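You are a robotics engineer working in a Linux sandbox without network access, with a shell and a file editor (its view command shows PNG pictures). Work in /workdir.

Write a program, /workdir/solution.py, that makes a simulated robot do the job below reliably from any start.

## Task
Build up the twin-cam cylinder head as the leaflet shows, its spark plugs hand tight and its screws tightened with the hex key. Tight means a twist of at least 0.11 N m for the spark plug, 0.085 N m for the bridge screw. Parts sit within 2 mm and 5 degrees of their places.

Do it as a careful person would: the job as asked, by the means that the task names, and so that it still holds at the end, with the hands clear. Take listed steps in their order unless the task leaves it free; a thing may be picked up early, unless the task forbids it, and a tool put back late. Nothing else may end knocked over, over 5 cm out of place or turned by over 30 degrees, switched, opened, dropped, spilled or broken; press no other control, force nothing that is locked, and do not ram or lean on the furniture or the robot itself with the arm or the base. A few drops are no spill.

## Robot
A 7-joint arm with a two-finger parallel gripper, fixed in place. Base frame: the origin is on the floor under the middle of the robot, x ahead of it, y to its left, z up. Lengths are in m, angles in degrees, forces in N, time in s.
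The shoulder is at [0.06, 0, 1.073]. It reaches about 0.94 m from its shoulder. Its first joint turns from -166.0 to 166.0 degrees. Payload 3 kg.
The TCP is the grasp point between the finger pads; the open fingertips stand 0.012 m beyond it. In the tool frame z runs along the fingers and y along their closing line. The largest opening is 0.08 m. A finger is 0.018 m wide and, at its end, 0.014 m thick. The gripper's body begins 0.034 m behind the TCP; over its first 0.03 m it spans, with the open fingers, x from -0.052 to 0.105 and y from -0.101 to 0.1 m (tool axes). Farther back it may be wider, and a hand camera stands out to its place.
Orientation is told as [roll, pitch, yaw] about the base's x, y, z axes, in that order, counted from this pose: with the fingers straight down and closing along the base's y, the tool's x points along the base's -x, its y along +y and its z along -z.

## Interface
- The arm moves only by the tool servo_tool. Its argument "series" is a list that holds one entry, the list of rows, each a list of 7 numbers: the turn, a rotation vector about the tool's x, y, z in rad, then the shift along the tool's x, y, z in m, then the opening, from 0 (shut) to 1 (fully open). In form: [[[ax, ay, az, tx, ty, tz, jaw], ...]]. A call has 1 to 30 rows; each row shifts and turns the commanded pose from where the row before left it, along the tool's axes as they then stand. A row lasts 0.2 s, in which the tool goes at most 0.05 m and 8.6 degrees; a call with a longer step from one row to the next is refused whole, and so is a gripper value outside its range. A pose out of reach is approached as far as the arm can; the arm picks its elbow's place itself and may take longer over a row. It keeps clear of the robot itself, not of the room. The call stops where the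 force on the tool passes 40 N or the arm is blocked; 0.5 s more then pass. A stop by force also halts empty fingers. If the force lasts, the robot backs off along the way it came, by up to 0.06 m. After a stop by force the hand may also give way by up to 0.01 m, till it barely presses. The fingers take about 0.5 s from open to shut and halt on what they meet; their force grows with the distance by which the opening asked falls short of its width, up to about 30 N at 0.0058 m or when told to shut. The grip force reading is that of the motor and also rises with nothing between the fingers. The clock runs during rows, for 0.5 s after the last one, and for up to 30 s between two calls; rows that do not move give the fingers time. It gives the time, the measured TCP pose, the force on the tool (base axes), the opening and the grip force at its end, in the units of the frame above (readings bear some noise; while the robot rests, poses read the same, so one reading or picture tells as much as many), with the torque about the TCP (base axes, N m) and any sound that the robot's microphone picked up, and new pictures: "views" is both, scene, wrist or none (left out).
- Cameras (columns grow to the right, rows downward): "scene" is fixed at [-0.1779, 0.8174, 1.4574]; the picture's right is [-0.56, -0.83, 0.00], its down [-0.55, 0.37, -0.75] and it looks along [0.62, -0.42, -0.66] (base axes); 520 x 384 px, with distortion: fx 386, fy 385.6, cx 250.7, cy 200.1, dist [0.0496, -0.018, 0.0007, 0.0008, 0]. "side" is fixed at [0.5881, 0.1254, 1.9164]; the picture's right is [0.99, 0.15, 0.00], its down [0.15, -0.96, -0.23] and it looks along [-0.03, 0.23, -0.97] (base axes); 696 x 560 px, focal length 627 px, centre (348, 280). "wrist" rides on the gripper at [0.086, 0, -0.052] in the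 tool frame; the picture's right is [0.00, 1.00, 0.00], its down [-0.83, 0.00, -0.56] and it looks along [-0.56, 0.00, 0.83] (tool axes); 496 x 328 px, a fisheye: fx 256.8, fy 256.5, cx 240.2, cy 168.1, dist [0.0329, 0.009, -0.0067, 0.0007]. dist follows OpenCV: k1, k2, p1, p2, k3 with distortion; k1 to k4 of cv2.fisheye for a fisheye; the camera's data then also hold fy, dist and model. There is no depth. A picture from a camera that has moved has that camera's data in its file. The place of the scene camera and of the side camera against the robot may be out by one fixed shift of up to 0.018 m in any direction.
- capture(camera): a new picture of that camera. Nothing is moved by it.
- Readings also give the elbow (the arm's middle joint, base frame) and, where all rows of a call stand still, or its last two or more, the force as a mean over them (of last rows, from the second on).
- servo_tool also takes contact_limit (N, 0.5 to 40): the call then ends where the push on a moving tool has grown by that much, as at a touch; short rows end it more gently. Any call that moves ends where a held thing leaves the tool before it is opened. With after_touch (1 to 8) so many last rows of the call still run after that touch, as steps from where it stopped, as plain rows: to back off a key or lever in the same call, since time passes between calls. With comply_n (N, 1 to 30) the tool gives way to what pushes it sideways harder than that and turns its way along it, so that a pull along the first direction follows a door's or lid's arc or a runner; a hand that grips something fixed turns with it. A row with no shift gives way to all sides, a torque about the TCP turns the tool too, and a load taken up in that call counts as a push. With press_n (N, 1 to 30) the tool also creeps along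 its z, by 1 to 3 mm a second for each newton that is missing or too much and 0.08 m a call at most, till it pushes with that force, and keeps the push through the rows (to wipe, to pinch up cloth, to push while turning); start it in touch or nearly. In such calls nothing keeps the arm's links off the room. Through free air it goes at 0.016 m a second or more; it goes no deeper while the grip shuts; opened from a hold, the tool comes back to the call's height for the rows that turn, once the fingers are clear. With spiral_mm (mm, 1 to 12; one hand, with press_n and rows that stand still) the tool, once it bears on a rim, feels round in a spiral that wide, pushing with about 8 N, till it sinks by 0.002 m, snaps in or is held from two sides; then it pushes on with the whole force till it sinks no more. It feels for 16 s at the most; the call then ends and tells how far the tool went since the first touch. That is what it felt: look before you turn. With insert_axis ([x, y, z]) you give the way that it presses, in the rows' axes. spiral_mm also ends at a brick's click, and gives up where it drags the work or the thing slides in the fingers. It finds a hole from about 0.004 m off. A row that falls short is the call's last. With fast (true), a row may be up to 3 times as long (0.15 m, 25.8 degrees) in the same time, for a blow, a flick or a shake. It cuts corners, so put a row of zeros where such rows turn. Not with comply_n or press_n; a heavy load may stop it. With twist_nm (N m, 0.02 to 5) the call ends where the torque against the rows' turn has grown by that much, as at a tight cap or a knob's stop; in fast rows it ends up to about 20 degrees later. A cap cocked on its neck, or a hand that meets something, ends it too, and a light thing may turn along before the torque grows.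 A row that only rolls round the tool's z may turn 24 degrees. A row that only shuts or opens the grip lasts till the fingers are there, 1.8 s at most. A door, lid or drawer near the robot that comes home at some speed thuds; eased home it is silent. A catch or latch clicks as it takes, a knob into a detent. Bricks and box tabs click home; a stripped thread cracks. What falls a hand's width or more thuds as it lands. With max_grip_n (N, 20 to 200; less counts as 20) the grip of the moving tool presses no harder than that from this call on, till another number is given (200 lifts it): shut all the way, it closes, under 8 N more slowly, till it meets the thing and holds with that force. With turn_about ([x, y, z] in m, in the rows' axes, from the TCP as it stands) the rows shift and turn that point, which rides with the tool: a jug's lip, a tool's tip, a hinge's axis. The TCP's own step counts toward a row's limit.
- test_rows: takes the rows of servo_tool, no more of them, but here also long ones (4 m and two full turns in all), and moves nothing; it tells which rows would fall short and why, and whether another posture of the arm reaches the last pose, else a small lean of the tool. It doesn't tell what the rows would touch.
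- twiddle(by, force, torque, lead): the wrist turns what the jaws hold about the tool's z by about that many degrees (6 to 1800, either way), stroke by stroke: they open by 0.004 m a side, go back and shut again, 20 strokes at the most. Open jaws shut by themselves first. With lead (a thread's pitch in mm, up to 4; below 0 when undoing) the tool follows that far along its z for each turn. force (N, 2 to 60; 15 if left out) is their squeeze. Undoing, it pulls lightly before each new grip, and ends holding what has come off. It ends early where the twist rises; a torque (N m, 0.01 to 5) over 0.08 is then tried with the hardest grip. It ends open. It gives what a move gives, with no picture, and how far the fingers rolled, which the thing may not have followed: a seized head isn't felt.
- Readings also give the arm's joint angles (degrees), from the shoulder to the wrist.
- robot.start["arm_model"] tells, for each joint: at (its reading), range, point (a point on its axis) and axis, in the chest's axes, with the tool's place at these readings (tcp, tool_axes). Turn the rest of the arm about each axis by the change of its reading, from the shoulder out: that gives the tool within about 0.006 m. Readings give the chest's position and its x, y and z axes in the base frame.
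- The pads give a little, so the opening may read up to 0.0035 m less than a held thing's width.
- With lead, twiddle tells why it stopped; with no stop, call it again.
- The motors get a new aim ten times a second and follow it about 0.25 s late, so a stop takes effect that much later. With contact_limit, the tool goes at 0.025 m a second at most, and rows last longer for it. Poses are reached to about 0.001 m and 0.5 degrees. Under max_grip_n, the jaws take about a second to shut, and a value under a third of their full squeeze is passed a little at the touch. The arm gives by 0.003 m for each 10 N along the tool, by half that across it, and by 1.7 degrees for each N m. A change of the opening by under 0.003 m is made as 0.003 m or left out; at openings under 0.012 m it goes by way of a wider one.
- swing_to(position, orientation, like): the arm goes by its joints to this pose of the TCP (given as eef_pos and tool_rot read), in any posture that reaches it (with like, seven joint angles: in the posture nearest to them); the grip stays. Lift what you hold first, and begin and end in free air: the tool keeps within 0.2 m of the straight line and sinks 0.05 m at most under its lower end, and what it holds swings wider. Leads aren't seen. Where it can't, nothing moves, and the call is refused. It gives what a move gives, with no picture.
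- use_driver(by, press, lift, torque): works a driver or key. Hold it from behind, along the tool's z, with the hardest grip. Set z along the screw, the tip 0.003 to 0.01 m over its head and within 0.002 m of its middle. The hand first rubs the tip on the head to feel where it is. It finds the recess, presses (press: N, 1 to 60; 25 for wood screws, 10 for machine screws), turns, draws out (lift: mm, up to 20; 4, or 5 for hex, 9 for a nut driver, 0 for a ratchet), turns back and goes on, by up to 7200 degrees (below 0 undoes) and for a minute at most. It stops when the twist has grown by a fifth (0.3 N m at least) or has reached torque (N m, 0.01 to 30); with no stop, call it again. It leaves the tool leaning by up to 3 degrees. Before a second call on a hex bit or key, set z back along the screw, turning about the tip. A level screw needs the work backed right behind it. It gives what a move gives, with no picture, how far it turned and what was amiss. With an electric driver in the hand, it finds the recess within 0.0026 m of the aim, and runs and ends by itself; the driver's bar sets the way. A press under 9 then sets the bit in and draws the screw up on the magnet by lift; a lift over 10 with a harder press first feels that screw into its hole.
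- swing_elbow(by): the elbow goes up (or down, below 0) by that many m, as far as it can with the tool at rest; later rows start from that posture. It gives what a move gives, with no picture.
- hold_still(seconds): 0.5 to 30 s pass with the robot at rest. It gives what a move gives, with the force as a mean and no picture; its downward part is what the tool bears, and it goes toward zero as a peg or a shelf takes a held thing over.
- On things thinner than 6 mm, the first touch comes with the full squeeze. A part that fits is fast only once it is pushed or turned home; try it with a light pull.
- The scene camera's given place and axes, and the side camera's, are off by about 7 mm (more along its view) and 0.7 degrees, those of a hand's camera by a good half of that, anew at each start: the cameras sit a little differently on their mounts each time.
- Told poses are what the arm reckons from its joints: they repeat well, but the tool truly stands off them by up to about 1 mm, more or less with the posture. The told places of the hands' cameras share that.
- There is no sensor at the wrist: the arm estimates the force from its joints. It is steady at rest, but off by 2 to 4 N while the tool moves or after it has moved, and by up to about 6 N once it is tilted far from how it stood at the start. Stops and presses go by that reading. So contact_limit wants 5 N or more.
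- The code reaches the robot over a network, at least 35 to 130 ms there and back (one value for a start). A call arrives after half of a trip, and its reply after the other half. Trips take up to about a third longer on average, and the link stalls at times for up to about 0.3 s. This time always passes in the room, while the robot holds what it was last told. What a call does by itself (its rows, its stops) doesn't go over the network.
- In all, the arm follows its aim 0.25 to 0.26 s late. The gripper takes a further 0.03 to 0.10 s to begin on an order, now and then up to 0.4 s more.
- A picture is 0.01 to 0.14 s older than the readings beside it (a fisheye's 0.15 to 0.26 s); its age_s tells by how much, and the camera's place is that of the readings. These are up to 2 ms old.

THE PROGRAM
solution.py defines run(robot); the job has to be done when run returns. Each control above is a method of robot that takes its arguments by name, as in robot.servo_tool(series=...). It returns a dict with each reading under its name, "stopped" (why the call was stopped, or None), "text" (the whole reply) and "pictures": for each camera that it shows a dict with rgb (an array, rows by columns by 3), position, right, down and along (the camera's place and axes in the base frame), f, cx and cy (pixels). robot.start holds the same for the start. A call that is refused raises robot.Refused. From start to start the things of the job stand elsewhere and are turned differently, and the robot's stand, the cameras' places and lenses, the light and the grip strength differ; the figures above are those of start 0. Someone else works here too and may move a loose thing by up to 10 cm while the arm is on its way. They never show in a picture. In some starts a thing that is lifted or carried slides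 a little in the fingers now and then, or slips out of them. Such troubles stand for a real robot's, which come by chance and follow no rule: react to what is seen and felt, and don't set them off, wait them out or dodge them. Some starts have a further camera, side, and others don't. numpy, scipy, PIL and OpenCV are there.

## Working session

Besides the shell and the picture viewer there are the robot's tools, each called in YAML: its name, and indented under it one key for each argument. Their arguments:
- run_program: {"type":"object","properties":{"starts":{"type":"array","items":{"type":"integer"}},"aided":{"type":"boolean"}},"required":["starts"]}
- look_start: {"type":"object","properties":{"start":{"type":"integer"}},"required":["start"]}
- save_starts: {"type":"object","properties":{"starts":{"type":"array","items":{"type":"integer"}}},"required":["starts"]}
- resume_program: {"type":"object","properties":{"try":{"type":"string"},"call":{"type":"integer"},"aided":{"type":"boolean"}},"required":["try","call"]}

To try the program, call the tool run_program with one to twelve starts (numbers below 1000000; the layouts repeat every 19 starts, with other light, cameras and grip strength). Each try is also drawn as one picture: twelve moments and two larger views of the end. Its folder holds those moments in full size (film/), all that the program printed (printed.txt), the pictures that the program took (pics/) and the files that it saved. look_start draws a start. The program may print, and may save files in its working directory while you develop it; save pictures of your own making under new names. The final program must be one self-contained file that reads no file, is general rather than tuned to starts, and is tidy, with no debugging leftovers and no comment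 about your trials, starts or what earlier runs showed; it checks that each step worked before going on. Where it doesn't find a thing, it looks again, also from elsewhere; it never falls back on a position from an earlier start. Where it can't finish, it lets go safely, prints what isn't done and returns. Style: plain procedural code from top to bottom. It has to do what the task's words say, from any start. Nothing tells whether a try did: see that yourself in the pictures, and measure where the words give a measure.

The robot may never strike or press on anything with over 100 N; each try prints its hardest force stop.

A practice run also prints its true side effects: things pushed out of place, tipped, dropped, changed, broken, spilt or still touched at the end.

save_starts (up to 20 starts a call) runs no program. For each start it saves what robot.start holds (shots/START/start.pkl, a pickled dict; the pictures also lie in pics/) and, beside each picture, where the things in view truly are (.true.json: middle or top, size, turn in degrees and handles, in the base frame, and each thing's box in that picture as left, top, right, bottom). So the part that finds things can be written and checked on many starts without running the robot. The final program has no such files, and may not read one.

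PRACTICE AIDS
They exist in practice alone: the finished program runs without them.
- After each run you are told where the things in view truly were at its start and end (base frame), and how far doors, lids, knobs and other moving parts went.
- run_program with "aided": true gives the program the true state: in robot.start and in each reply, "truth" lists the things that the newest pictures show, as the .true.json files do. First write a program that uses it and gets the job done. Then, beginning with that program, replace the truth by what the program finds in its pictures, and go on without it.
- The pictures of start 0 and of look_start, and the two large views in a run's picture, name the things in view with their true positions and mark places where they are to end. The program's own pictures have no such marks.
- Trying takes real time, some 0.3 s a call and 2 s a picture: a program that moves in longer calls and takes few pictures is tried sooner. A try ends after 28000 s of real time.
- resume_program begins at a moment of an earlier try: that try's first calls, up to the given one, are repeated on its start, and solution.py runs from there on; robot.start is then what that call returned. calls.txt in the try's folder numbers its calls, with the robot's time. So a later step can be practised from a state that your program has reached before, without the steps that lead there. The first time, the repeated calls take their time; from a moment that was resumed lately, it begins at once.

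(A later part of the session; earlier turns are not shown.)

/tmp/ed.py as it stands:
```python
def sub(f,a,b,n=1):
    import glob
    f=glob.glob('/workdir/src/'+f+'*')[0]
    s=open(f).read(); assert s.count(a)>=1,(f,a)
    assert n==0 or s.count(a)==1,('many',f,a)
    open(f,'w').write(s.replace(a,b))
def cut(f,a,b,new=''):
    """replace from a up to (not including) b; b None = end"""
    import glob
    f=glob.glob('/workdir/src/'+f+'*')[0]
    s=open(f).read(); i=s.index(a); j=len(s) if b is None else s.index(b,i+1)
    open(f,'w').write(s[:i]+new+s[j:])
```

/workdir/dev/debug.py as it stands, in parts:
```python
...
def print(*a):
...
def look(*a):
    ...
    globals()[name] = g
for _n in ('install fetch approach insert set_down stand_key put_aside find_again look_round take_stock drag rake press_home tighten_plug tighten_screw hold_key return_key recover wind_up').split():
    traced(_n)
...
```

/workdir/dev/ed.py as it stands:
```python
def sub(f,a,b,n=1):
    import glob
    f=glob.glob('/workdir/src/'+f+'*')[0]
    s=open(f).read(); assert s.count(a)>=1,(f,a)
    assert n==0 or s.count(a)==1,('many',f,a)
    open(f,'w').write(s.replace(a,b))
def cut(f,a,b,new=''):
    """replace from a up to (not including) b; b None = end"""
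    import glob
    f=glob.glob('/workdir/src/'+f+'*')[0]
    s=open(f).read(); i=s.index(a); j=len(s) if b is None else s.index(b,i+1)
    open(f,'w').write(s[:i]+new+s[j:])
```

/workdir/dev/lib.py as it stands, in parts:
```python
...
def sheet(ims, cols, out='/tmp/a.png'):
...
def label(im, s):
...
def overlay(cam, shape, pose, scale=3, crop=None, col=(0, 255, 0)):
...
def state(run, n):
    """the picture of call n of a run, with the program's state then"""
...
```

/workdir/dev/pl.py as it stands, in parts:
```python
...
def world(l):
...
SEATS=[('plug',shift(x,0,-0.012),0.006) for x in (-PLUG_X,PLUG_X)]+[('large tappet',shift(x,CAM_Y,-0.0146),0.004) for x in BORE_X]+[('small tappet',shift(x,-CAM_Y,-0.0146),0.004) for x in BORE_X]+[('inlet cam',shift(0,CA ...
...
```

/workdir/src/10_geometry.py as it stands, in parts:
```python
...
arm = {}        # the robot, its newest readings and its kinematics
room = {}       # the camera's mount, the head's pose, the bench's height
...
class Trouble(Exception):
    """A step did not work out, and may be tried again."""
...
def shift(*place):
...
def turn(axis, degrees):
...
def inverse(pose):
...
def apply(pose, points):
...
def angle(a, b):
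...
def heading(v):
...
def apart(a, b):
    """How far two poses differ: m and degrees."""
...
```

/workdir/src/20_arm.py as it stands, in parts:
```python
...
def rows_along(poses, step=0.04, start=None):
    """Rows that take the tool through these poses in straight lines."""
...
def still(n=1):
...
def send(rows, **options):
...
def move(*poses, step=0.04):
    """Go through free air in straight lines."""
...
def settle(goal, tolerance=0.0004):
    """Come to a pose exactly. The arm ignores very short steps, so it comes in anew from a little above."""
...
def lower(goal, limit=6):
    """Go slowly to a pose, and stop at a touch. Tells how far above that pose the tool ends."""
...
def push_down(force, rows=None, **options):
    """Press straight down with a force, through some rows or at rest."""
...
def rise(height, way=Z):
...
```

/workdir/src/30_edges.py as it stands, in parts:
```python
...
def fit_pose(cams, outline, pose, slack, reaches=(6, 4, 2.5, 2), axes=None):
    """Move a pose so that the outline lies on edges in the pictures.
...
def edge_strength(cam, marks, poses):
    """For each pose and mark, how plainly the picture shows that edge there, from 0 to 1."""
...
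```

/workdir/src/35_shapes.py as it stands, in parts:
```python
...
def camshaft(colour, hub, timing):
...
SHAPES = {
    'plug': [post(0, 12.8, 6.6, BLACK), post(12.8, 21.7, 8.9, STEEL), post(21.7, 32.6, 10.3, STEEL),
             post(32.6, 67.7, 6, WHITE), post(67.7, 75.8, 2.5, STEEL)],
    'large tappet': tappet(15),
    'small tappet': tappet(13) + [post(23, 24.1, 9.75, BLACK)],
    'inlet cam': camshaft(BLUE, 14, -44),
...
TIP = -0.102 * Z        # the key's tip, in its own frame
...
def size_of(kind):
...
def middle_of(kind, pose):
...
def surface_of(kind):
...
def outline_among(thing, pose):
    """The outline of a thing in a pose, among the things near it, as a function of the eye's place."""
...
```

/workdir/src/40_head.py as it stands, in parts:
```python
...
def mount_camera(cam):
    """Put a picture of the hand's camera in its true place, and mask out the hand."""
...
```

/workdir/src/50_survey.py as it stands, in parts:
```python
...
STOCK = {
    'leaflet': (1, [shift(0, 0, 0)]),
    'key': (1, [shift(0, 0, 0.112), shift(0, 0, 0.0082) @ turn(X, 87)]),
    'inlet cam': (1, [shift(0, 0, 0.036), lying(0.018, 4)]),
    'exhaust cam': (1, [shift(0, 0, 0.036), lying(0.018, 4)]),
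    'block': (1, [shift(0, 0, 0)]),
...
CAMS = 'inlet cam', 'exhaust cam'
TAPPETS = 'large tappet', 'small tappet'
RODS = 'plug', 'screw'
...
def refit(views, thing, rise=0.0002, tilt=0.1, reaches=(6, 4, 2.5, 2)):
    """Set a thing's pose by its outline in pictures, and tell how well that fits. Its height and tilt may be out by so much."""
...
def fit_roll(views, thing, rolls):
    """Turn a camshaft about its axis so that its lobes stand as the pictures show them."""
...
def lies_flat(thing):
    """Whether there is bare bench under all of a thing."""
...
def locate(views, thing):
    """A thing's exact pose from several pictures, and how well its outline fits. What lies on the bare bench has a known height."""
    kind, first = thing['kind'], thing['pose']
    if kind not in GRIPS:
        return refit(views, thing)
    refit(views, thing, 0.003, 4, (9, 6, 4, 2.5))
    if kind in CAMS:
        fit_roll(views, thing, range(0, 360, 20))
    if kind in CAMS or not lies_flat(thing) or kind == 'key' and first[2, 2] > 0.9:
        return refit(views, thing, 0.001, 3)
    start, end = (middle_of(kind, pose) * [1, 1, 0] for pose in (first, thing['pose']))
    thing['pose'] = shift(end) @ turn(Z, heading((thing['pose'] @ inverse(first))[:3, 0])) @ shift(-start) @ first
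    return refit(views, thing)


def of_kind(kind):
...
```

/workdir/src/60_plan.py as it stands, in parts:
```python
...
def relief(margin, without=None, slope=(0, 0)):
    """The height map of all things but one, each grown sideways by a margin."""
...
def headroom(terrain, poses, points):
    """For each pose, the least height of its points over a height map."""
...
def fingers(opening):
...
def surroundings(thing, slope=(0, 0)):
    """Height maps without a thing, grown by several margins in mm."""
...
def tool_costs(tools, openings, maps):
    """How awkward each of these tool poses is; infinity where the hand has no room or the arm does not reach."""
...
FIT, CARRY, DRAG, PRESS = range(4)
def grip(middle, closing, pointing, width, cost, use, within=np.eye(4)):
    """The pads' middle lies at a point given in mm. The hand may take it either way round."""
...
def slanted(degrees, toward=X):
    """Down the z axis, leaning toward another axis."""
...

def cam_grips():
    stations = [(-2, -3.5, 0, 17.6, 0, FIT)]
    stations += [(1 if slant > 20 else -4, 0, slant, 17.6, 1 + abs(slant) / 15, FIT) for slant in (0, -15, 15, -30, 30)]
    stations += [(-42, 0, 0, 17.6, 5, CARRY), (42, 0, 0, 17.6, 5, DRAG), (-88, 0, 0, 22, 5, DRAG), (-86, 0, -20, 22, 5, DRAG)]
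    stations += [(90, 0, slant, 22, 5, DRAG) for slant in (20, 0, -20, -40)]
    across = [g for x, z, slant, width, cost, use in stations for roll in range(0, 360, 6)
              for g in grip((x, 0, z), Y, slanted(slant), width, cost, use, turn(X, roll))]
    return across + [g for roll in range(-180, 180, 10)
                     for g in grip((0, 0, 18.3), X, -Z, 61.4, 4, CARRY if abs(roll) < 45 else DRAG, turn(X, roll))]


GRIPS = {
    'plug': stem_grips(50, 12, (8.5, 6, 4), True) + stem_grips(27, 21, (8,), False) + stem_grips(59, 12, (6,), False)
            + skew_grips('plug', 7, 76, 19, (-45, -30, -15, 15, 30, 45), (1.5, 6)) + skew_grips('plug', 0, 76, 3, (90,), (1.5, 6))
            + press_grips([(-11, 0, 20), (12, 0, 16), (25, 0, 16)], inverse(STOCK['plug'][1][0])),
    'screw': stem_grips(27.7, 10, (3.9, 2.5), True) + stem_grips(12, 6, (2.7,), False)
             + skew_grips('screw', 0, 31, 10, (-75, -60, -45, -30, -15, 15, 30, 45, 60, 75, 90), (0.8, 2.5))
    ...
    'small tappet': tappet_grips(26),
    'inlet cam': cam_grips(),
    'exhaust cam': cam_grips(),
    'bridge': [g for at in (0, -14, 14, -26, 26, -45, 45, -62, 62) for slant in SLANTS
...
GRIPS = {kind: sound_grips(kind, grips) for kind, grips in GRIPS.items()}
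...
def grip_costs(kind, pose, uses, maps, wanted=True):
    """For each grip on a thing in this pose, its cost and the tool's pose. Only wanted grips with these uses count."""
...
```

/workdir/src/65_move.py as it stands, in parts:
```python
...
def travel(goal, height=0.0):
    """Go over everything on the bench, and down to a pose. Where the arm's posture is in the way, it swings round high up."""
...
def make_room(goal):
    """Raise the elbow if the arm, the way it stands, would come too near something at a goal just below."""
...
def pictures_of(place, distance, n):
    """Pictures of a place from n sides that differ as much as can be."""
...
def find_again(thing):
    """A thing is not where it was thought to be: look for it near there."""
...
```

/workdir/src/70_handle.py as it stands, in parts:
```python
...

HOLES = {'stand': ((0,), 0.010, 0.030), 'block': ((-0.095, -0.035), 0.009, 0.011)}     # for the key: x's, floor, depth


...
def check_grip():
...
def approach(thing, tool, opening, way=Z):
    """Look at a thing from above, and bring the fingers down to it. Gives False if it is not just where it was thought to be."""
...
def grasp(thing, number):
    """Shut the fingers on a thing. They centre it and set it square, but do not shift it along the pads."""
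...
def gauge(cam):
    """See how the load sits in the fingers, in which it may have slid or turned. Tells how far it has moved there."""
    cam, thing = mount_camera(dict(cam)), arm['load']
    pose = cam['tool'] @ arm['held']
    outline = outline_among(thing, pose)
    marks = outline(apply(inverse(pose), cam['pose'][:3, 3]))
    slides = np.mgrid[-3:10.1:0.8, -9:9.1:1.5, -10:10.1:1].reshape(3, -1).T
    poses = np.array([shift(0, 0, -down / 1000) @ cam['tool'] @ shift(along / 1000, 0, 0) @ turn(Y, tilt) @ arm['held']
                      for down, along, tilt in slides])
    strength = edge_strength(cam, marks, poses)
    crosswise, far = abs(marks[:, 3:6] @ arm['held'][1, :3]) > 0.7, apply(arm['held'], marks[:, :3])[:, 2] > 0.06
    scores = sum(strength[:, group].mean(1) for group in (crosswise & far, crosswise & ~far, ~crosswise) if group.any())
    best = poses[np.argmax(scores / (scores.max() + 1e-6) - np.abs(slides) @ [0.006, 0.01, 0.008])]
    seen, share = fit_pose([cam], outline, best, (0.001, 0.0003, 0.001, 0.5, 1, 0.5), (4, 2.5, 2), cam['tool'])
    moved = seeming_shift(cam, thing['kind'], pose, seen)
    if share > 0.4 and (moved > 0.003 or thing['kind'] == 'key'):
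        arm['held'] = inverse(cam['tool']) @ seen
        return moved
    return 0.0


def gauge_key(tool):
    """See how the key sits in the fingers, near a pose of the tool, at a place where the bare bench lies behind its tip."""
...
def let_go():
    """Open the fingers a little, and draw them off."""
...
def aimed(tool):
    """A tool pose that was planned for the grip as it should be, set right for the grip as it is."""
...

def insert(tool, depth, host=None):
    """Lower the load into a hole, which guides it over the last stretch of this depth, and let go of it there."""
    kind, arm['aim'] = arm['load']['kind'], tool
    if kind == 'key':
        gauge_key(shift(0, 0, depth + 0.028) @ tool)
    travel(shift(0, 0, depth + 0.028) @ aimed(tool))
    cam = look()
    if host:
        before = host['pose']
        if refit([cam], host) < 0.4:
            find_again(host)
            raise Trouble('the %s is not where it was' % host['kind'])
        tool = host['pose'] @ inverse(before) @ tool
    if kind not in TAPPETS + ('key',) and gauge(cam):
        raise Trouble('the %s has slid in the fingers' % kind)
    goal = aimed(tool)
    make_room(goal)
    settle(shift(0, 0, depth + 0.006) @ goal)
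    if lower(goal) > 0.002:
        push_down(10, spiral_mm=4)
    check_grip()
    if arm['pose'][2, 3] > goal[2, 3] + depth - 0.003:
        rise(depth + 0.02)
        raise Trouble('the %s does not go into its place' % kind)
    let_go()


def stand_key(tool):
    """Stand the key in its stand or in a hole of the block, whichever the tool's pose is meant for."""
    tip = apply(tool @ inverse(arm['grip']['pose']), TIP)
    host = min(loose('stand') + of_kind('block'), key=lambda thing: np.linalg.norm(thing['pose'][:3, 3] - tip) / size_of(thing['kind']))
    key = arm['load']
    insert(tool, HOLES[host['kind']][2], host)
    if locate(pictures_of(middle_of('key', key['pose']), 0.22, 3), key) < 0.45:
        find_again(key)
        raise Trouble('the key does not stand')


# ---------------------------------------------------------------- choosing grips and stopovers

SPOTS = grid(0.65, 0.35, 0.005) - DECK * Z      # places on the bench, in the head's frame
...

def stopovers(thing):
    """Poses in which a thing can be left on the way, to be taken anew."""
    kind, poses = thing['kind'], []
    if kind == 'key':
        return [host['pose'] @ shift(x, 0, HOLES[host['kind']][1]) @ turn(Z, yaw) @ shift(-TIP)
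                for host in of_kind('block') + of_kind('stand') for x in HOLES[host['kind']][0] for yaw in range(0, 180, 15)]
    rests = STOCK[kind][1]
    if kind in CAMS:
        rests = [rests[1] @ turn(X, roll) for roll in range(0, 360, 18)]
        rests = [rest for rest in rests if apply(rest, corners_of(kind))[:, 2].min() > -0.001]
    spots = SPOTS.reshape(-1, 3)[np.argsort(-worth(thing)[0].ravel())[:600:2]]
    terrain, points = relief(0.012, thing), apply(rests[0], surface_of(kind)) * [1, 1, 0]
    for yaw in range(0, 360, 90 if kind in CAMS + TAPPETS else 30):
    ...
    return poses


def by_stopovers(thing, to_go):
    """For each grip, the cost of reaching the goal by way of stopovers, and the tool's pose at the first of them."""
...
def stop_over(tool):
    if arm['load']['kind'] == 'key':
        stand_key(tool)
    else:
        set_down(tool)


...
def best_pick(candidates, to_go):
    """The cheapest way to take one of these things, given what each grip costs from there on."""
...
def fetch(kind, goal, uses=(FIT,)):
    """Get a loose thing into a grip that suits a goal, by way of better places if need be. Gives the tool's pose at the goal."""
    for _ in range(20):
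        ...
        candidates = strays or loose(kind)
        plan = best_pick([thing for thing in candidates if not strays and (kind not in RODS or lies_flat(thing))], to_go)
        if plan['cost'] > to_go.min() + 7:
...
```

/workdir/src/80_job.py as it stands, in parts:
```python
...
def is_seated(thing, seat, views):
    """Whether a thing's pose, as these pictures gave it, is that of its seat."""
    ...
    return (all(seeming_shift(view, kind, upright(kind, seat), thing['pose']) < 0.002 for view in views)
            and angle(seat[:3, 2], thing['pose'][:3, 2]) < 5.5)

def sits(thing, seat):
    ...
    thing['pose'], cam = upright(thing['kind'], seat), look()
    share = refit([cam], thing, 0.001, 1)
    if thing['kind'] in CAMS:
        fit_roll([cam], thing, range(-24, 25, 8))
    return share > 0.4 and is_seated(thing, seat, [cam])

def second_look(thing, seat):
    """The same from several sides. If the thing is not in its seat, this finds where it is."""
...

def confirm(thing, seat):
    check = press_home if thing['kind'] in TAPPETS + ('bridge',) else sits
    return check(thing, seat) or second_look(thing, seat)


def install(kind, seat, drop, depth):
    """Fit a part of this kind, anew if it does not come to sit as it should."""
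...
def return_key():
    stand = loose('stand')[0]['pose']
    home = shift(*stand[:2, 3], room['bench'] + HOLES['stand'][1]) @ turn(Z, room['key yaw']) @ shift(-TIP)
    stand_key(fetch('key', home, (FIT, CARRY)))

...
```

```bash
cd /workdir/dev; export OMP_NUM_THREADS=1 OPENBLAS_NUM_THREADS=1; python3 - <<'E'
from ed import *
cut('60','def cam_grips():','GRIPS = {\n','''def cam_grips(balance):
    """Grips on a camshaft. The farther from its point of balance it is held, the sooner it tips in the fingers."""
    stations = [(-42, z, 0, 17.6, z / 2 + 1, FIT) for z in (-2, 0, 1.5)] + [(-6, -3.5, 0, 17.6, 0, FIT)]
    stations += [(1 if slant > 20 else -4, 0, slant, 17.6, 1 + abs(slant) / 15, FIT) for slant in (0, -15, 15, -30, 30)]
    stations += [(42, 0, 0, 17.6, 5, DRAG), (-88, 0, 0, 22, 5, DRAG), (-86, 0, -20, 22, 5, DRAG)]
    stations += [(90, 0, slant, 22, 5, DRAG) for slant in (20, 0, -20, -40)]
    across = [g for x, z, slant, width, cost, use in stations for roll in range(0, 360, 6)
              for g in grip((x, 0, z), Y, slanted(slant), width, cost + 7 * (abs(x - balance) > 30 and use == FIT), use, turn(X, roll))]
    return across + [g for roll in range(-180, 180, 10)
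                     for g in grip((0, 0, 18.3), X, -Z, 61.4, 4, CARRY if abs(roll) < 45 else DRAG, turn(X, roll))]


''')
sub('60',"'inlet cam': cam_grips(),","'inlet cam': cam_grips(-44),")
sub('60',"'exhaust cam': cam_grips(),","'exhaust cam': cam_grips(-22),")
sub('70',"""    if kind in CAMS:
        fit_roll([cam], thing, (-8, 0, 8))
""","")
sub('70',"""    slides = np.mgrid[-3:10.1:0.8, -9:9.1:1.5, -10:10.1:1].reshape(3, -1).T
""","""    slides = (np.mgrid[-3:8:1, -4:4.1:2, -26:26.1:1] if thing['kind'] in CAMS else np.mgrid[-3:10.1:0.8, -9:9.1:1.5, -10:10.1:1]).reshape(3, -1).T
""")
cut('70','def insert(','# ---------------------------------------------------------------- choosing','''def insert(tool, depth, host=None):
    """Lower the load into a hole or a bearing, which guides it over the last stretch of this depth, and let go of it there."""
    kind, arm['aim'] = arm['load']['kind'], tool
    hover = shift(0, 0, depth + (0.045 if kind in CAMS else 0.028))
    if kind == 'key':
        gauge_key(hover @ tool)
    travel(hover @ aimed(tool))
    cam = look()
    if host:
        before = host['pose']
        if refit([cam], host) < 0.4:
            find_again(host)
            raise Trouble('the %s is not where it was' % host['kind'])
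        tool = host['pose'] @ inverse(before) @ tool
    if kind not in TAPPETS + ('key',) and gauge(cam):
        if np.isinf(tool_costs(aimed(tool)[None], np.array([arm['grip']['opening']]), surroundings(None))[0]):
            raise Trouble('the %s has slid in the fingers' % kind)
        move(hover @ aimed(tool))
    goal = aimed(tool)
    make_room(goal)
    settle(shift(0, 0, depth + 0.006) @ goal)
    if lower(goal) > 0.002:
        push_down(10, **{} if kind in CAMS else dict(spiral_mm=4))
    check_grip()
    if arm['pose'][2, 3] > goal[2, 3] + depth - 0.003:
        rise(depth + 0.02)
        raise Trouble('the %s does not go into its place' % kind)
    let_go()


def stow(tool):
    """Put the key into its stand or the block, or a camshaft into the rack, whichever the tool's pose is meant for."""
    thing = arm['load']
    kind, place = thing['kind'], (tool @ inverse(arm['grip']['pose']))[:2, 3]
    host = min(hosts(kind), key=lambda host: np.linalg.norm(host['pose'][:2, 3] - place) / size_of(host['kind']))
    insert(tool, HOSTS[host['kind']][1], host)
    if locate(pictures_of(middle_of(kind, thing['pose']), 0.22, 3), thing) < 0.45:
        find_again(thing)
        raise Trouble('the %s has not stayed in the %s' % (kind, host['kind']))


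''')
sub('70',"""HOLES = {'stand': ((0,), 0.010, 0.030), 'block': ((-0.095, -0.035), 0.009, 0.011)}     # for the key: x's, floor, depth
""","""# Things that hold the key or a camshaft: where that then stands in their frames, and how deep it has gone in.
HOSTS = {'stand': ([(0, 0, 0.112)], 0.030), 'block': ([(-0.095, 0, 0.111), (-0.035, 0, 0.111)], 0.011),
         'rack': ([(0, -0.04, 0.036), (0, 0.04, 0.036)], 0.011)}


def hosts(kind):
    return of_kind('rack') if kind in CAMS else of_kind('block') + of_kind('stand') if kind == 'key' else []
""")
cut('70','def stopovers(','    spots = SPOTS','''def stopovers(thing):
    """Poses in which a thing can be left on the way, to be taken anew. A camshaft would roll on the bench."""
    kind, poses = thing['kind'], []
    if hosts(kind):
        turns = ([turn(Z, yaw) @ turn(X, roll) for yaw in (0, 180) for roll in range(0, 360, 18)] if kind in CAMS
                 else [turn(Z, yaw) for yaw in range(0, 180, 15)])
        poses = np.array([host['pose'] @ shift(spot) @ way for host in hosts(kind) for spot in HOSTS[host['kind']][0] for way in turns])
        return poses[headroom(relief(0, thing), poses, surface_of(kind)) > (-0.004 if kind in CAMS else -0.04)]
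    rests = STOCK[kind][1][kind in CAMS:]
''')
sub('70',"""    if arm['load']['kind'] == 'key':
        stand_key(tool)""","""    if hosts(arm['load']['kind']):
        stow(tool)""")
sub('70',"""        plan = best_pick([thing for thing in candidates if not strays and (kind not in RODS or lies_flat(thing))], to_go)""",
"""        plan = best_pick([thing for thing in candidates if kind in CAMS or not strays and (kind not in RODS or lies_flat(thing))], to_go)""")
sub('80',"""    home = shift(*stand[:2, 3], room['bench'] + HOLES['stand'][1]) @ turn(Z, room['key yaw']) @ shift(-TIP)
    stand_key(fetch('key', home, (FIT, CARRY)))""","""    stow(fetch('key', shift(apply(stand, HOSTS['stand'][0][0])) @ turn(Z, room['key yaw']), (FIT, CARRY)))""")
sub('80',"""    share = refit([cam], thing, 0.001, 1)
    if thing['kind'] in CAMS:
        fit_roll([cam], thing, range(-24, 25, 8))
    return share > 0.4 and is_seated(thing, seat, [cam])""","""    return refit([cam], thing, 0.001, 1) > 0.4 and is_seated(thing, seat, [cam])""")
sub('80',"""    return check(thing, seat) or second_look(thing, seat)""","""    return thing['kind'] not in CAMS and check(thing, seat) or second_look(thing, seat)""")
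sub('80',"""thing['pose'][:3, 2]) < 5.5)""","""thing['pose'][:3, 2]) < (4 if kind in CAMS else 5.5))""")
E
sed -i 's/set_down stand_key put_aside/set_down stow put_aside/' debug.py
cat > t45.py <<'E'
from pl import *
import lib
for run,n in (('027_start31',323),('026_start20',343),('027_start28',1106),('027_start25',378),('027_start25',418),('027_start30',323)):
    cam=state(run,n); t0=time.time(); m=gauge(cam); P=cam['tool']@arm['held']
    print(run,n,round(m,4),round(angle(P[:3,2],Z),1),[t['tilt'] for t in cam['truth'] if 'inlet' in t['name']],round(time.time()-t0,1))
for l in range(19):
    world(l); arm.update(load=None,failed=[]); H=room['head']
    for kind,seat,drop in SEATS[:10]:
        x=[x for x in of_kind(kind) if not x['fitted']][0]; x.update(pose=H@seat,fitted=True)
    out=[]
    for kind,seat,drop in SEATS[10:12]:
        t=of_kind(kind)[0]; t0=time.time()
        to_go,ends=grip_costs(kind,H@seat,(FIT,),surroundings(None)); p=best_pick([t],to_go)
        def name(p): 
            g=GRIPS[kind][p['number']]['pose']; return 'x%.0f roll %.0f'%(g[0,3]*1000,np.degrees(np.arctan2(g[1,2],-g[2,2])))
        s='%s min %.1f direct %.1f %s'%(kind[:3],to_go.min(),p['cost'],name(p) if p['cost']<99 else '')
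        if p['cost']>to_go.min()+7:
            via,stops=by_stopovers(t,to_go); d=best_pick([t],via); s+=' via(%d) %.1f %s'%(len(stopovers(t)),d['cost'],name(d) if d['cost']<99 else '')
        out.append(s+' %.0fs'%(time.time()-t0)); t.update(pose=H@seat,fitted=True)
    print(l,' | '.join(out),flush=True)
E
python3 t45.py
```

```text
027_start31 323 0.0 0.6 [21] 0.3
026_start20 343 0.0 0.9 [21] 0.3
027_start28 1106 0.0 0.5 [17] 0.3
027_start25 378 0.0089 9.7 [18] 0.3
027_start25 418 0.0063 11.1 [14] 0.4
027_start30 323 0.0 0.5 [2] 0.3
0 inl min 8.4 direct 16.0 x-6 roll 0 via(40) 21.0 x-42 roll 0 2s | exh min 1.4 direct 3.0 x-4 roll 6 0s
1 inl min 3.5 direct 5.5 x-42 roll -12 0s | exh min 1.4 direct 2.9 x-4 roll 6 0s
2 inl min 3.5 direct 5.6 x-42 roll -12 0s | exh min 1.4 direct 2.1 x-6 roll 0 0s
3 inl min 3.5 direct inf  via(40) 14.9 x-42 roll -36 3s | exh min 1.4 direct 2.0 x-6 roll 0 0s
4 inl min 3.5 direct inf  via(40) inf  3s | exh min 1.4 direct 2.0 x-6 roll 0 0s
5 inl min 3.5 direct 16.0 x-6 roll 0 via(40) 11.9 x-42 roll 0 2s | exh min 1.4 direct 7.2 x-4 roll 18 0s
6 inl min 3.5 direct inf  via(80) inf  5s | exh min 1.4 direct 2.7 x-4 roll 6 0s
7 inl min 3.5 direct 5.5 x-42 roll -12 0s | exh min 1.5 direct 2.1 x-6 roll 0 0s
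8 inl min 3.5 direct inf  via(40) 43.1 x-42 roll 132 3s | exh min 1.4 direct 7.4 x-3 roll 18 0s
9 inl min 3.5 direct inf  via(40) inf  3s | exh min 1.4 direct 2.0 x-6 roll 0 0s
10 inl min 3.5 direct 6.6 x-42 roll -12 0s | exh min 1.4 direct 2.1 x-6 roll 0 0s
11 inl min 3.5 direct 8.7 x-42 roll -12 0s | exh min 1.4 direct 2.2 x-6 roll 0 0s
12 inl min 3.5 direct 6.9 x-42 roll -12 0s | exh min 1.4 direct 1.9 x-6 roll 0 0s
13 inl min 3.5 direct 5.6 x-42 roll -12 0s | exh min 1.4 direct 2.0 x-6 roll 0 0s
14 inl min 3.5 direct 16.0 x-6 roll 0 via(40) 12.3 x-42 roll 6 2s | exh min 1.4 direct 4.1 x-4 roll 12 0s
15 inl min 3.5 direct 5.4 x-42 roll -12 0s | exh min 1.4 direct 2.5 x-4 roll 6 0s
16 inl min 3.5 direct 5.9 x-42 roll -12 0s | exh min 1.4 direct 2.0 x-6 roll 0 0s
17 inl min 3.5 direct 6.6 x-42 roll -12 0s | exh min 1.4 direct 2.0 x-6 roll 0 0s
18 inl min 3.5 direct 5.0 x-42 roll -12 0s | exh min 1.4 direct 2.8 x-6 roll 0 0s
```

```bash
cd /workdir/dev; export OMP_NUM_THREADS=1 OPENBLAS_NUM_THREADS=1; cat > t46.py <<'E'
from lib import *
ims=[]
for run,n in (('027_start31',323),('026_start20',343),('027_start28',1106),('027_start25',378),('027_start25',418),('027_start30',323)):
    cam=state(run,n); m=gauge(cam); P=cam['tool']@arm['held']
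    print({k:v for k,v in [t for t in cam['truth'] if 'inlet' in t['name']][0].items() if k not in('box','name')})
    ims.append(label(overlay(cam,SHAPES['inlet cam'],P,1.6)[:, 160:640].copy(),run+' %d'%n))
sheet(ims,3)
E
python3 t46.py
```

```text
{'centre': [0.558, 0.436, 0.878], 'size': [0.227, 0.051, 0.051], 'yaw': -45.0, 'tilt': 21, 'foot_top_z': [0.819, 0.936]}
{'centre': [0.629, 0.438, 0.878], 'size': [0.227, 0.051, 0.051], 'yaw': -45.0, 'tilt': 21, 'foot_top_z': [0.817, 0.938]}
{'centre': [0.755, -0.077, 0.871], 'size': [0.227, 0.051, 0.051], 'yaw': -91.0, 'tilt': 17, 'foot_top_z': [0.814, 0.929]}
{'centre': [0.418, 0.504, 0.879], 'size': [0.227, 0.051, 0.051], 'yaw': -45.0, 'tilt': 18, 'foot_top_z': [0.828, 0.929]}
{'centre': [0.418, 0.508, 0.883], 'size': [0.227, 0.051, 0.051], 'yaw': -46.0, 'tilt': 14, 'foot_top_z': [0.832, 0.933]}
{'centre': [0.559, 0.437, 0.883], 'size': [0.227, 0.051, 0.051], 'yaw': -45.0, 'tilt': 2, 'foot_top_z': [0.856, 0.909]}
```

View /tmp/a.png

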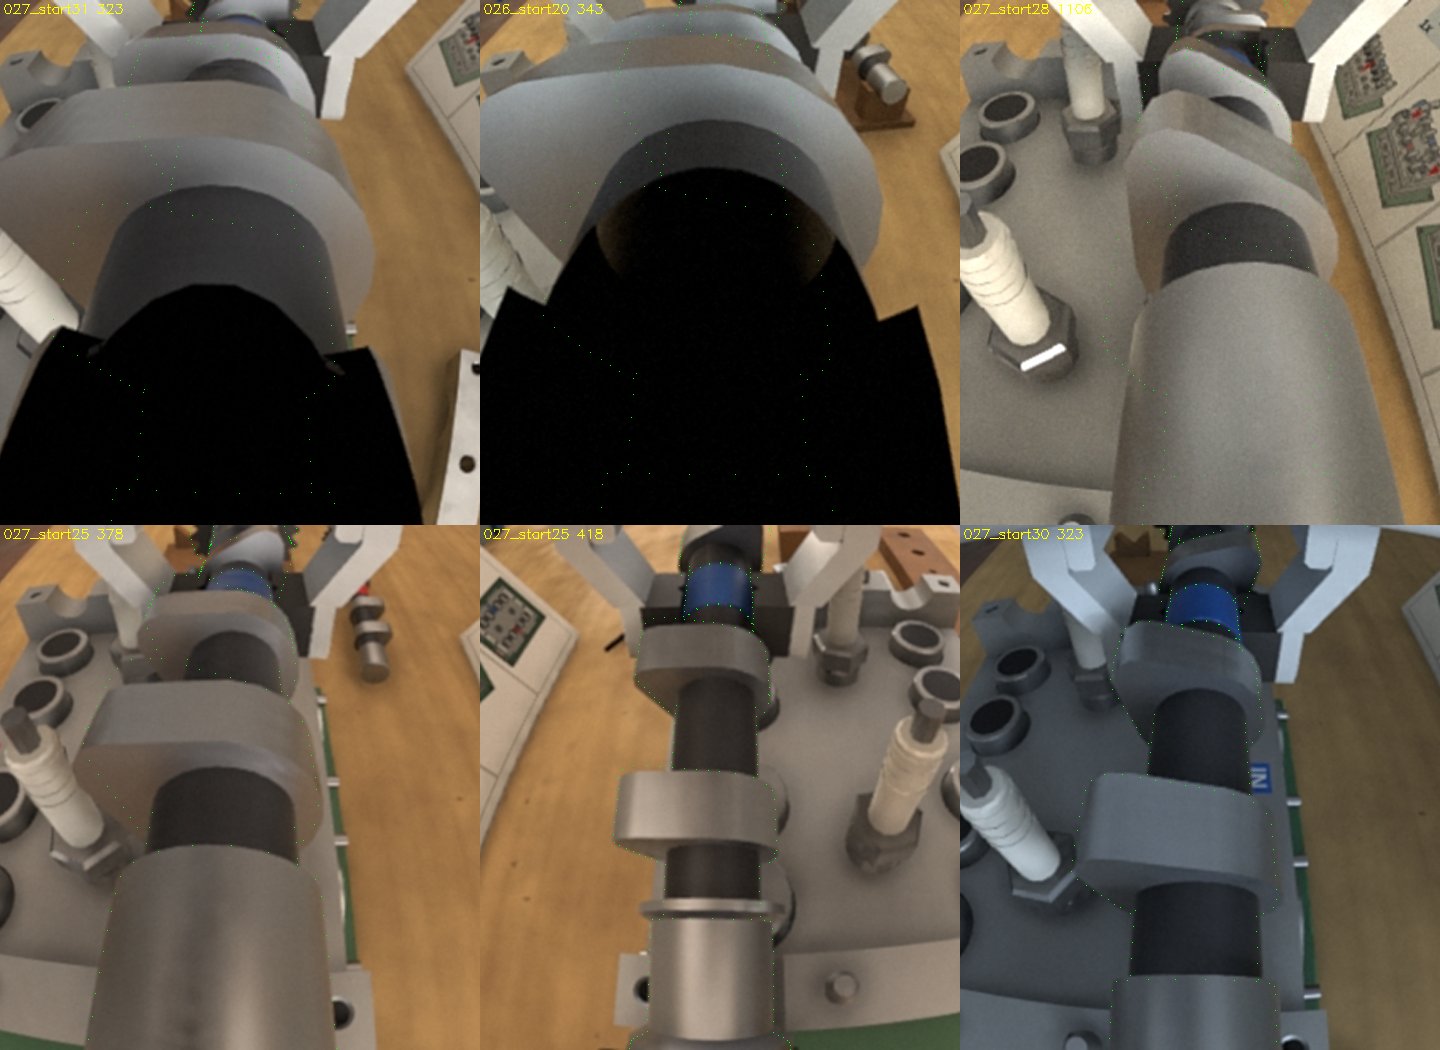

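```bash
cd /workdir/dev; export OMP_NUM_THREADS=1 OPENBLAS_NUM_THREADS=1; python3 - <<'E'
from ed import *
cut('70',"    marks = outline(apply(inverse(pose), cam['pose'][:3, 3]))\n    slides","    seen, share = fit_pose([cam], outline, best",'''    slides, poses, scores, oddness = np.mgrid[-3:10.1:0.8, -9:9.1:1.5].reshape(2, -1).T, [], [], []
    for tilt in range(-24, 25) if thing['kind'] in CAMS else range(-10, 11):
        held = turn(Y, tilt) @ arm['held']
        marks = outline(apply(inverse(cam['tool'] @ held), cam['pose'][:3, 3]))
        some = np.array([shift(0, 0, -down) @ cam['tool'] @ shift(along, 0, 0) @ held for down, along in slides / 1000])
        strength = edge_strength(cam, marks, some)
        crosswise, far = abs(marks[:, 3:6] @ held[1, :3]) > 0.7, apply(held, marks[:, :3])[:, 2] > 0.06
        groups = [group for group in (crosswise & far, crosswise & ~far, ~crosswise) if group.any()]
        poses.extend(some)
        scores.extend(sum((strength[:, group].mean(1) for group in groups), np.zeros(len(some))))
        oddness.extend(np.abs(slides) @ [0.006, 0.01] + 0.008 * abs(tilt))
    best = poses[np.argmax(np.array(scores) / (max(scores) + 1e-6) - oddness)]
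''')
E
sed -i 's/^for l in range(19):/for l in []:/' t45.py; python3 t45.py
```

```text
027_start31 323 0.0 0.6 [21] 2.1
026_start20 343 0.0 0.9 [21] 1.8
027_start28 1106 0.0221 22.8 [17] 2.0
027_start25 378 0.0 0.4 [18] 2.2
027_start25 418 0.0 0.3 [14] 2.2
027_start30 323 0.0 0.5 [2] 2.2
```

```bash
cd /workdir/dev; export OMP_NUM_THREADS=1 OPENBLAS_NUM_THREADS=1; cat > t47.py <<'E'
from lib import *
for run,n in (('027_start31',323),('026_start20',343),('027_start28',1106),('027_start25',378),('027_start25',418),('027_start25',399),('027_start30',323),('027_start22',535)):
    cam=state(run,n); cam=mount_camera(dict(cam)); thing=arm['load']; outline=outline_among(thing,cam['tool']@arm['held']); row=[]
    for tilt in range(-24,25,3):
        seen,share=fit_pose([cam],outline,cam['tool']@turn(Y,tilt)@arm['held'],(0.001,0.0003,0.001,0.5,1,0.5),(8,4,2.5,2),cam['tool'])
        row.append((round(share,2),round(angle(seen[:3,2],Z))))
    print(run,n,[t['tilt'] for t in cam['truth'] if 'inlet' in t['name']],' '.join('%.2f/%d'%r for r in row))
E
python3 t47.py
```

```text
027_start31 323 [21] 0.00/25 0.15/21 0.13/18 0.16/15 0.15/13 0.18/9 0.21/6 0.27/4 0.00/1 0.09/3 0.24/6 0.21/9 0.19/13 0.30/14 0.00/17 0.00/20 0.00/23
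026_start20 343 [21] 0.00/26 0.00/22 0.00/19 0.00/16 0.00/12 0.00/12 0.16/7 0.13/3 0.20/1 0.14/2 0.00/5 0.00/7 0.00/11 0.14/15 0.00/17 0.00/20 0.00/23
027_start28 1106 [17] 0.15/24 0.11/21 0.16/18 0.10/14 0.15/13 0.13/9 0.12/6 0.14/3 0.11/1 0.16/3 0.06/6 0.21/10 0.21/12 0.30/16 0.29/18 0.36/21 0.00/24
027_start25 378 [18] 0.12/25 0.14/22 0.14/18 0.14/15 0.16/12 0.23/9 0.19/7 0.14/3 0.16/0 0.20/4 0.49/9 0.63/10 0.62/10 0.12/15 0.25/17 0.33/20 0.12/22
027_start25 418 [14] 0.23/22 0.35/18 0.31/15 0.53/12 0.60/11 0.61/11 0.59/10 0.27/7 0.18/2 0.18/2 0.12/5 0.18/7 0.06/13 0.10/16 0.07/18 0.24/20 0.09/23
027_start25 399 [10] 0.22/23 0.25/20 0.37/16 0.49/10 0.81/9 0.82/9 0.62/7 0.36/6 0.48/1 0.21/2 0.30/5 0.24/8 0.17/11 0.08/14 0.00/17 0.07/22 0.10/24
027_start30 323 [2] 0.15/25 0.17/22 0.15/18 0.16/15 0.27/12 0.40/8 0.78/1 0.79/1 0.82/0 0.82/1 0.67/2 0.25/8 0.23/12 0.33/15 0.27/16 0.20/20 0.00/24
027_start22 535 [2] 0.13/25 0.13/22 0.14/17 0.18/14 0.19/12 0.24/7 0.53/3 0.62/1 0.56/2 0.46/1 0.29/5 0.12/8 0.17/11 0.09/14 0.00/17 0.12/22 0.00/25
```

```bash
cd /workdir/dev; export OMP_NUM_THREADS=1 OPENBLAS_NUM_THREADS=1; python3 - <<'E'
from ed import *
cut('70',"    slides, poses, scores, oddness =","    seen, share = fit_pose([cam], outline, best",'''    marks = outline(apply(inverse(pose), cam['pose'][:3, 3]))
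    slides = np.mgrid[-3:10.1:0.8, -9:9.1:1.5, -10:10.1:1].reshape(3, -1).T
    poses = np.array([shift(0, 0, -down / 1000) @ cam['tool'] @ shift(along / 1000, 0, 0) @ turn(Y, tilt) @ arm['held']
                      for down, along, tilt in slides])
    strength = edge_strength(cam, marks, poses)
    crosswise, far = abs(marks[:, 3:6] @ arm['held'][1, :3]) > 0.7, apply(arm['held'], marks[:, :3])[:, 2] > 0.06
    scores = sum(strength[:, group].mean(1) for group in (crosswise & far, crosswise & ~far, ~crosswise) if group.any())
    best = poses[np.argmax(scores / (scores.max() + 1e-6) - np.abs(slides) @ [0.006, 0.01, 0.008])]
''')
cut('70',"    if kind not in TAPPETS + ('key',) and gauge(cam):","    goal = aimed(tool)",'''    if kind in RODS + ('bridge',) and gauge(cam):
        raise Trouble('the %s has slid in the fingers' % kind)
''')
cut('80','def confirm(','def install(','''def roll_back(thing, seat):
    """Turn a camshaft that lies in its bearings till its lobes stand as they should."""
    to_go, ends = grip_costs(thing['kind'], seat, (FIT,), surroundings(thing))
    plan = best_pick([thing], to_go)
    if np.isfinite(plan['cost']) and approach(thing, plan['tool'], GRIPS[thing['kind']][plan['number']]['opening']):
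        grasp(thing, plan['number'])
        send(rows_along([shift(0, 0, 0.001) @ aimed(ends[plan['number']])]) + still())
        let_go()


def confirm(thing, seat):
    """Whether a part that has just been put in sits as it should."""
    if thing['kind'] not in CAMS:
        return (sits if thing['kind'] in RODS else press_home)(thing, seat) or second_look(thing, seat)
    for _ in range(3):
        if second_look(thing, seat):
            return True
        if not any(thing is other for other in things) or apart(thing['pose'], seat)[0] > 0.002:
            break
        roll_back(thing, seat)
    return False


''')
sub('80',"""    return thing['kind'] not in CAMS and check""","""XX""") if 0 else None
E
cat > t48.py <<'E'
from pl import *
for l in (0,1,5):
    world(l); arm.update(load=None,failed=[]); H=room['head']; print(l,'head',H[:3,3].round(2),round(heading(H[:3,0])))
    for kind,seat,drop in SEATS[:10]:
        x=[x for x in of_kind(kind) if not x['fitted']][0]; x.update(pose=H@seat,fitted=True)
    t=of_kind('inlet cam')[0]
    for P,maps in ((H@SEATS[10][1],surroundings(None)),(t['pose'],surroundings(t))):
      for z in (-2,0,1.5,3):
        row=[]
        for roll in range(-30,1,3):
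            gs=grip((-42,0,z),Y,slanted(0),17.6,0,FIT,turn(X,roll)); T=np.array([P@g['pose'] for g in gs])
            row.append(tool_costs(T,np.full(2,gs[0]['opening']),maps).min())
        print(z,np.round(row,1))
      print()
E
python3 t48.py
```

```text
0 head [0.64 0.43 0.82] -45
-2 [inf inf inf inf inf inf inf inf inf inf inf]
0 [inf inf inf inf inf inf inf 4.2 inf inf inf]
1.5 [inf inf inf inf inf inf inf 3.8 inf inf inf]
3 [inf inf inf inf inf inf inf 3.4 3.9 inf inf]

-2 [inf inf inf inf inf 3.2 1.8 0.6 0.4 0.1 0.1]
0 [inf inf inf inf inf 2.7 1.3 0.6 0.4 0.1 0.1]
1.5 [inf inf inf inf inf 2.4 0.9 0.6 0.4 0.1 0.1]
3 [inf inf inf inf inf 2.  0.9 0.6 0.4 0.1 0.1]

1 head [0.61 0.4  0.82] -45
-2 [inf inf inf inf inf inf inf inf inf inf inf]
0 [inf inf inf inf inf inf 2.5 4.2 inf inf inf]
1.5 [inf inf inf inf 3.5 1.9 2.1 3.8 inf inf inf]
3 [inf inf inf 2.3 1.5 1.2 1.2 3.4 3.9 inf inf]

-2 [inf inf inf inf inf 2.9 1.6 0.6 0.3 0.1 0.1]
0 [inf inf inf inf inf 2.4 1.  0.6 0.3 0.1 0.1]
1.5 [inf inf inf inf inf 2.  0.8 0.6 0.3 0.1 0.1]
3 [inf inf inf inf inf 1.6 0.8 0.6 0.3 0.1 0.1]

5 head [0.47 0.54 0.82] -45
-2 [inf inf inf inf inf inf inf inf inf inf inf]
0 [inf inf inf inf inf inf 2.5 4.2 inf inf inf]
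1.5 [inf inf inf inf 3.5 1.9 2.1 3.8 inf inf inf]
3 [inf inf inf 2.4 1.5 1.2 1.2 3.4 3.9 inf inf]

-2 [inf inf inf inf inf inf inf inf inf inf 0.4]
0 [inf inf inf inf inf inf inf inf inf inf 0.3]
1.5 [inf inf inf inf inf inf inf inf inf inf 0.3]
3 [inf inf inf inf inf inf inf inf inf inf 0.3]
```

```bash
cd /workdir/dev; export OMP_NUM_THREADS=1 OPENBLAS_NUM_THREADS=1; python3 - <<'E'
from ed import *
sub('60',"for roll in range(0, 360, 6)\n              for g in grip((x, 0, z)","for roll in (*range(0, 360, 6), -9, -15)\n              for g in grip((x, 0, z)")
E
cd ..; for s in 0 2 25; do echo "== $s"; grep "FOUND screw" runs/027_start$s/log.txt | sed 's/  */ /g' | cut -c1-130; awk '/install screw/{f=1} f' runs/027_start$s/log.txt | grep "install\|plan_\|PRINT\|drag\|rake" | sed 's/  */ /g' | cut -c1-170 | head -16; done
```

```text
== 0
 52 111 FOUND screw<264.4 -209.2 -79.3|-0.99 -0.03 0.10> TRUE-me [-0.3 0.2 -0.1] tilt 84 me 84.0
 52 111 FOUND screw<88.1 128.9 -79.3|0.93 -0.35 0.10> TRUE-me [-1.6 -0.2 -0.1] tilt 84 me 84.0
 52 111 FOUND screw<100.6 -117.1 -79.3|0.79 -0.60 0.10> TRUE-me [136.2 -83.2 -0.1] tilt 84 me 84.0
 52 111 FOUND screw<39.4 -201.2 -79.3|-0.31 -0.95 0.10> TRUE-me [214.2 6.2 -0.1] tilt 84 me 84.0
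 473 1263 FOUND screw<-269.1 -123.4 -79.4|-0.02 0.99 0.10> TRUE-me [180.9 43.3 115. ] tilt 0 me 84.0
 418 1127 install screw <-88.0 -64.0 20.7|0.00 0.00 1.00> 0.009 0.0108
 439 1176 install screw <-88.0 64.0 20.7|0.00 0.00 1.00> 0.009 0.0108
 454 1208 install screw <88.0 -64.0 20.7|0.00 0.00 1.00> 0.009 0.0108
 490 1296 install screw <88.0 64.0 20.7|0.00 0.00 1.00> 0.009 0.0108
 490 1296 plan_drag -> {gain=-inf} 
 490 1296 rake screw
 521 1359 plan_stroke -> {gain=-inf} 
 521 1359 PRINT Trying again: the screw lies where neither the hand nor the key gets at it
 539 1404 plan_drag -> {gain=-inf} 
 539 1404 rake screw
 547 1425 plan_stroke -> {gain=-inf} 
 547 1425 PRINT Trying again: the screw lies where neither the hand nor the key gets at it
 564 1469 plan_drag -> {gain=-inf} 
 564 1469 rake screw
 572 1490 plan_stroke -> {gain=-inf} 
 572 1490 PRINT Trying again: the screw lies where neither the hand nor the key gets at it
== 2
 53 117 FOUND screw<43.5 99.7 -79.3|0.99 0.11 0.10> TRUE-me [ 243. -161. 0.3] tilt 84 me 84.0
 53 117 FOUND screw<407.0 -234.2 -79.3|0.08 0.99 0.10> TRUE-me [0. 0.2 0.4] tilt 84 me 84.0
 53 117 FOUND screw<386.3 91.2 -79.3|-0.77 -0.63 0.10> TRUE-me [ -72.9 -141.1 0.3] tilt 84 me 84.0
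 53 117 FOUND screw<292.8 -47.6 -79.3|0.61 -0.78 0.10> TRUE-me [-0.6 0. 0.3] tilt 84 me 84.0
 755 2031 FOUND screw<42.7 99.5 -79.3|0.99 0.13 0.10> TRUE-me [-145.9 -37.2 115.4] tilt 0 me 84.0
 766 2068 FOUND screw<55.3 105.0 -79.4|0.98 -0.17 0.09> TRUE-me [-158.5 -38.2 115.7] tilt 0 me 84.6
 777 2100 FOUND screw<55.8 104.0 -79.3|0.99 0.04 0.10> TRUE-me [-159.1 -40.3 115.4] tilt 0 me 84.0
 788 2130 FOUND screw<55.8 104.0 -79.3|0.99 0.05 0.10> TRUE-me [-159.1 -40.5 115.4] tilt 0 me 84.0
 799 2165 FOUND screw<-157.7 43.4 -77.8|0.11 0.99 0.06> TRUE-me [ 67.9 5.7 114.5] tilt 0 me 86.5
 811 2206 FOUND screw<341.3 9.2 -79.3|0.00 0.99 0.11> TRUE-me [-429.5 39.8 115.3] tilt 0 me 83.6
 846 2299 FOUND screw<362.3 104.8 -79.4|-0.60 -0.79 0.10> TRUE-me [-441.3 -28.4 115.5] tilt 0 me 84.0
 860 2342 FOUND screw<342.3 95.6 -79.5|-0.02 -0.99 0.10> TRUE-me [-430.2 -16.2 115.6] tilt 0 me 84.0
 879 2388 FOUND screw<-392.2 -74.0 -79.4|0.08 0.99 0.10> TRUE-me [302.5 -5. 115.5] tilt 0 me 84.0
 701 1900 install screw <-88.0 -64.0 20.7|0.00 0.00 1.00> 0.009 0.0108
 718 1933 install screw <-88.0 64.0 20.7|0.00 0.00 1.00> 0.009 0.0108
 736 1975 install screw <88.0 -64.0 20.7|0.00 0.00 1.00> 0.009 0.0108
 736 1975 plan_drag -> {gain=-inf} 
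 736 1975 plan_drag -> {gain=-inf} 
 736 1975 rake screw
 743 1994 plan_stroke -> {gain=0.1474 ends=[<24.5 125.2 18.4|0.12 -0.23 -0.97> <70.5 125.1 18.4|0.12 -0.23 -0.97>] step=<-136.6 -659.7 -821.3|0.00 0.00 1.00>} 
 743 1994 plan_stroke -> {gain=0.07333 ends=[<372.1 61.1 18.8|0.16 0.20 -0.97> <334.1 61.2 18.8|0.16 0.20 -0.97>] step=<-166.6 -659.6 -821.3|0.00 0.00 1.00>} 
 755 2031 plan_stroke -> {gain=0.07333 ends=[<372.1 61.1 18.8|0.16 0.20 -0.97> <334.1 61.2 18.8|0.16 0.20 -0.97>] step=<-166.6 -659.6 -821.3|0.00 0.00 1.00>} 
 755 2031 plan_stroke -> {gain=0.1474 ends=[<57.2 113.8 18.7|-0.23 -0.12 -0.97> <105.2 113.7 18.7|-0.23 -0.12 -0.97>] step=<-136.6 -659.7 -821.3|0.00 0.00 1.00>} 
 766 2068 plan_stroke -> {gain=0.07333 ends=[<372.1 61.1 18.8|0.16 0.20 -0.97> <334.1 61.2 18.8|0.16 0.20 -0.97>] step=<-166.6 -659.6 -821.3|0.00 0.00 1.00>} 
 766 2068 plan_stroke -> {gain=0.1434 ends=[<48.7 103.0 21.2|0.00 -0.00 -1.00> <94.7 102.9 21.2|0.00 -0.00 -1.00>] step=<-136.6 -659.7 -821.3|0.00 0.00 1.00>} 
 777 2100 plan_stroke -> {gain=0.07333 ends=[<372.1 61.1 18.8|0.16 0.20 -0.97> <334.1 61.2 18.8|0.16 0.20 -0.97>] step=<-166.6 -659.6 -821.3|0.00 0.00 1.00>} 
 777 2100 plan_stroke -> {gain=0.1575 ends=[<52.9 99.9 21.4|-0.00 -0.00 -1.00> <95.4 111.2 21.4|-0.00 -0.00 -1.00>] step=<-137.1 -655.8 -821.3|0.00 0.00 1.00>} 
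 788 2130 plan_stroke -> {gain=0.07333 ends=[<372.1 61.1 18.8|0.16 0.20 -0.97> <334.1 61.2 18.8|0.16 0.20 -0.97>] step=<-166.6 -659.6 -821.3|0.00 0.00 1.00>} 
 788 2130 plan_stroke -> {gain=0.1528 ends=[<52.0 100.3 21.3|0.00 -0.00 -1.00> <94.6 111.6 21.3|0.00 -0.00 -1.00>] step=<-137.1 -655.8 -821.3|0.00 0.00 1.00>} 
== 25
 56 124 FOUND screw<86.5 -81.6 -75.3|-0.97 -0.21 0.15> TRUE-me [ 1.1 -1.1 3.5] tilt 84 me 81.6
 56 124 FOUND screw<133.7 -224.1 -79.3|-0.99 0.00 0.10> TRUE-me [-45.7 138.2 8.2] tilt 84 me 84.0
 56 124 FOUND screw<188.2 166.5 -79.3|0.72 -0.68 0.10> TRUE-me [0.1 0.9 0.2] tilt 84 me 84.0
 56 124 FOUND screw<102.1 -195.8 -79.2|-0.36 0.93 0.10> TRUE-me [-23.8 95.7 8.1] tilt 84 me 84.0
 596 1629 FOUND screw<-328.0 -131.7 -79.4|0.86 0.51 0.10> TRUE-me [225.8 60.4 115.2] tilt 0 me 84.0
 537 1499 install screw <-88.0 -64.0 20.7|0.00 0.00 1.00> 0.009 0.0108
 555 1534 install screw <-88.0 64.0 20.7|0.00 0.00 1.00> 0.009 0.0108
 578 1580 install screw <88.0 -64.0 20.7|0.00 0.00 1.00> 0.009 0.0108
 612 1663 install screw <88.0 64.0 20.7|0.00 0.00 1.00> 0.009 0.0108
 612 1663 plan_drag -> {gain=-inf} 
 612 1663 rake screw
 619 1679 plan_stroke -> {gain=-inf} 
 619 1679 PRINT Trying again: the screw lies where neither the hand nor the key gets at it
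 637 1725 plan_drag -> {gain=-inf} 
 637 1725 rake screw
 645 1745 plan_stroke -> {gain=-inf} 
 645 1745 PRINT Trying again: the screw lies where neither the hand nor the key gets at it
 663 1792 plan_drag -> {gain=-inf} 
 663 1792 rake screw
 670 1807 plan_stroke -> {gain=-inf} 
 670 1807 PRINT Trying again: the screw lies where neither the hand nor the key gets at it
```

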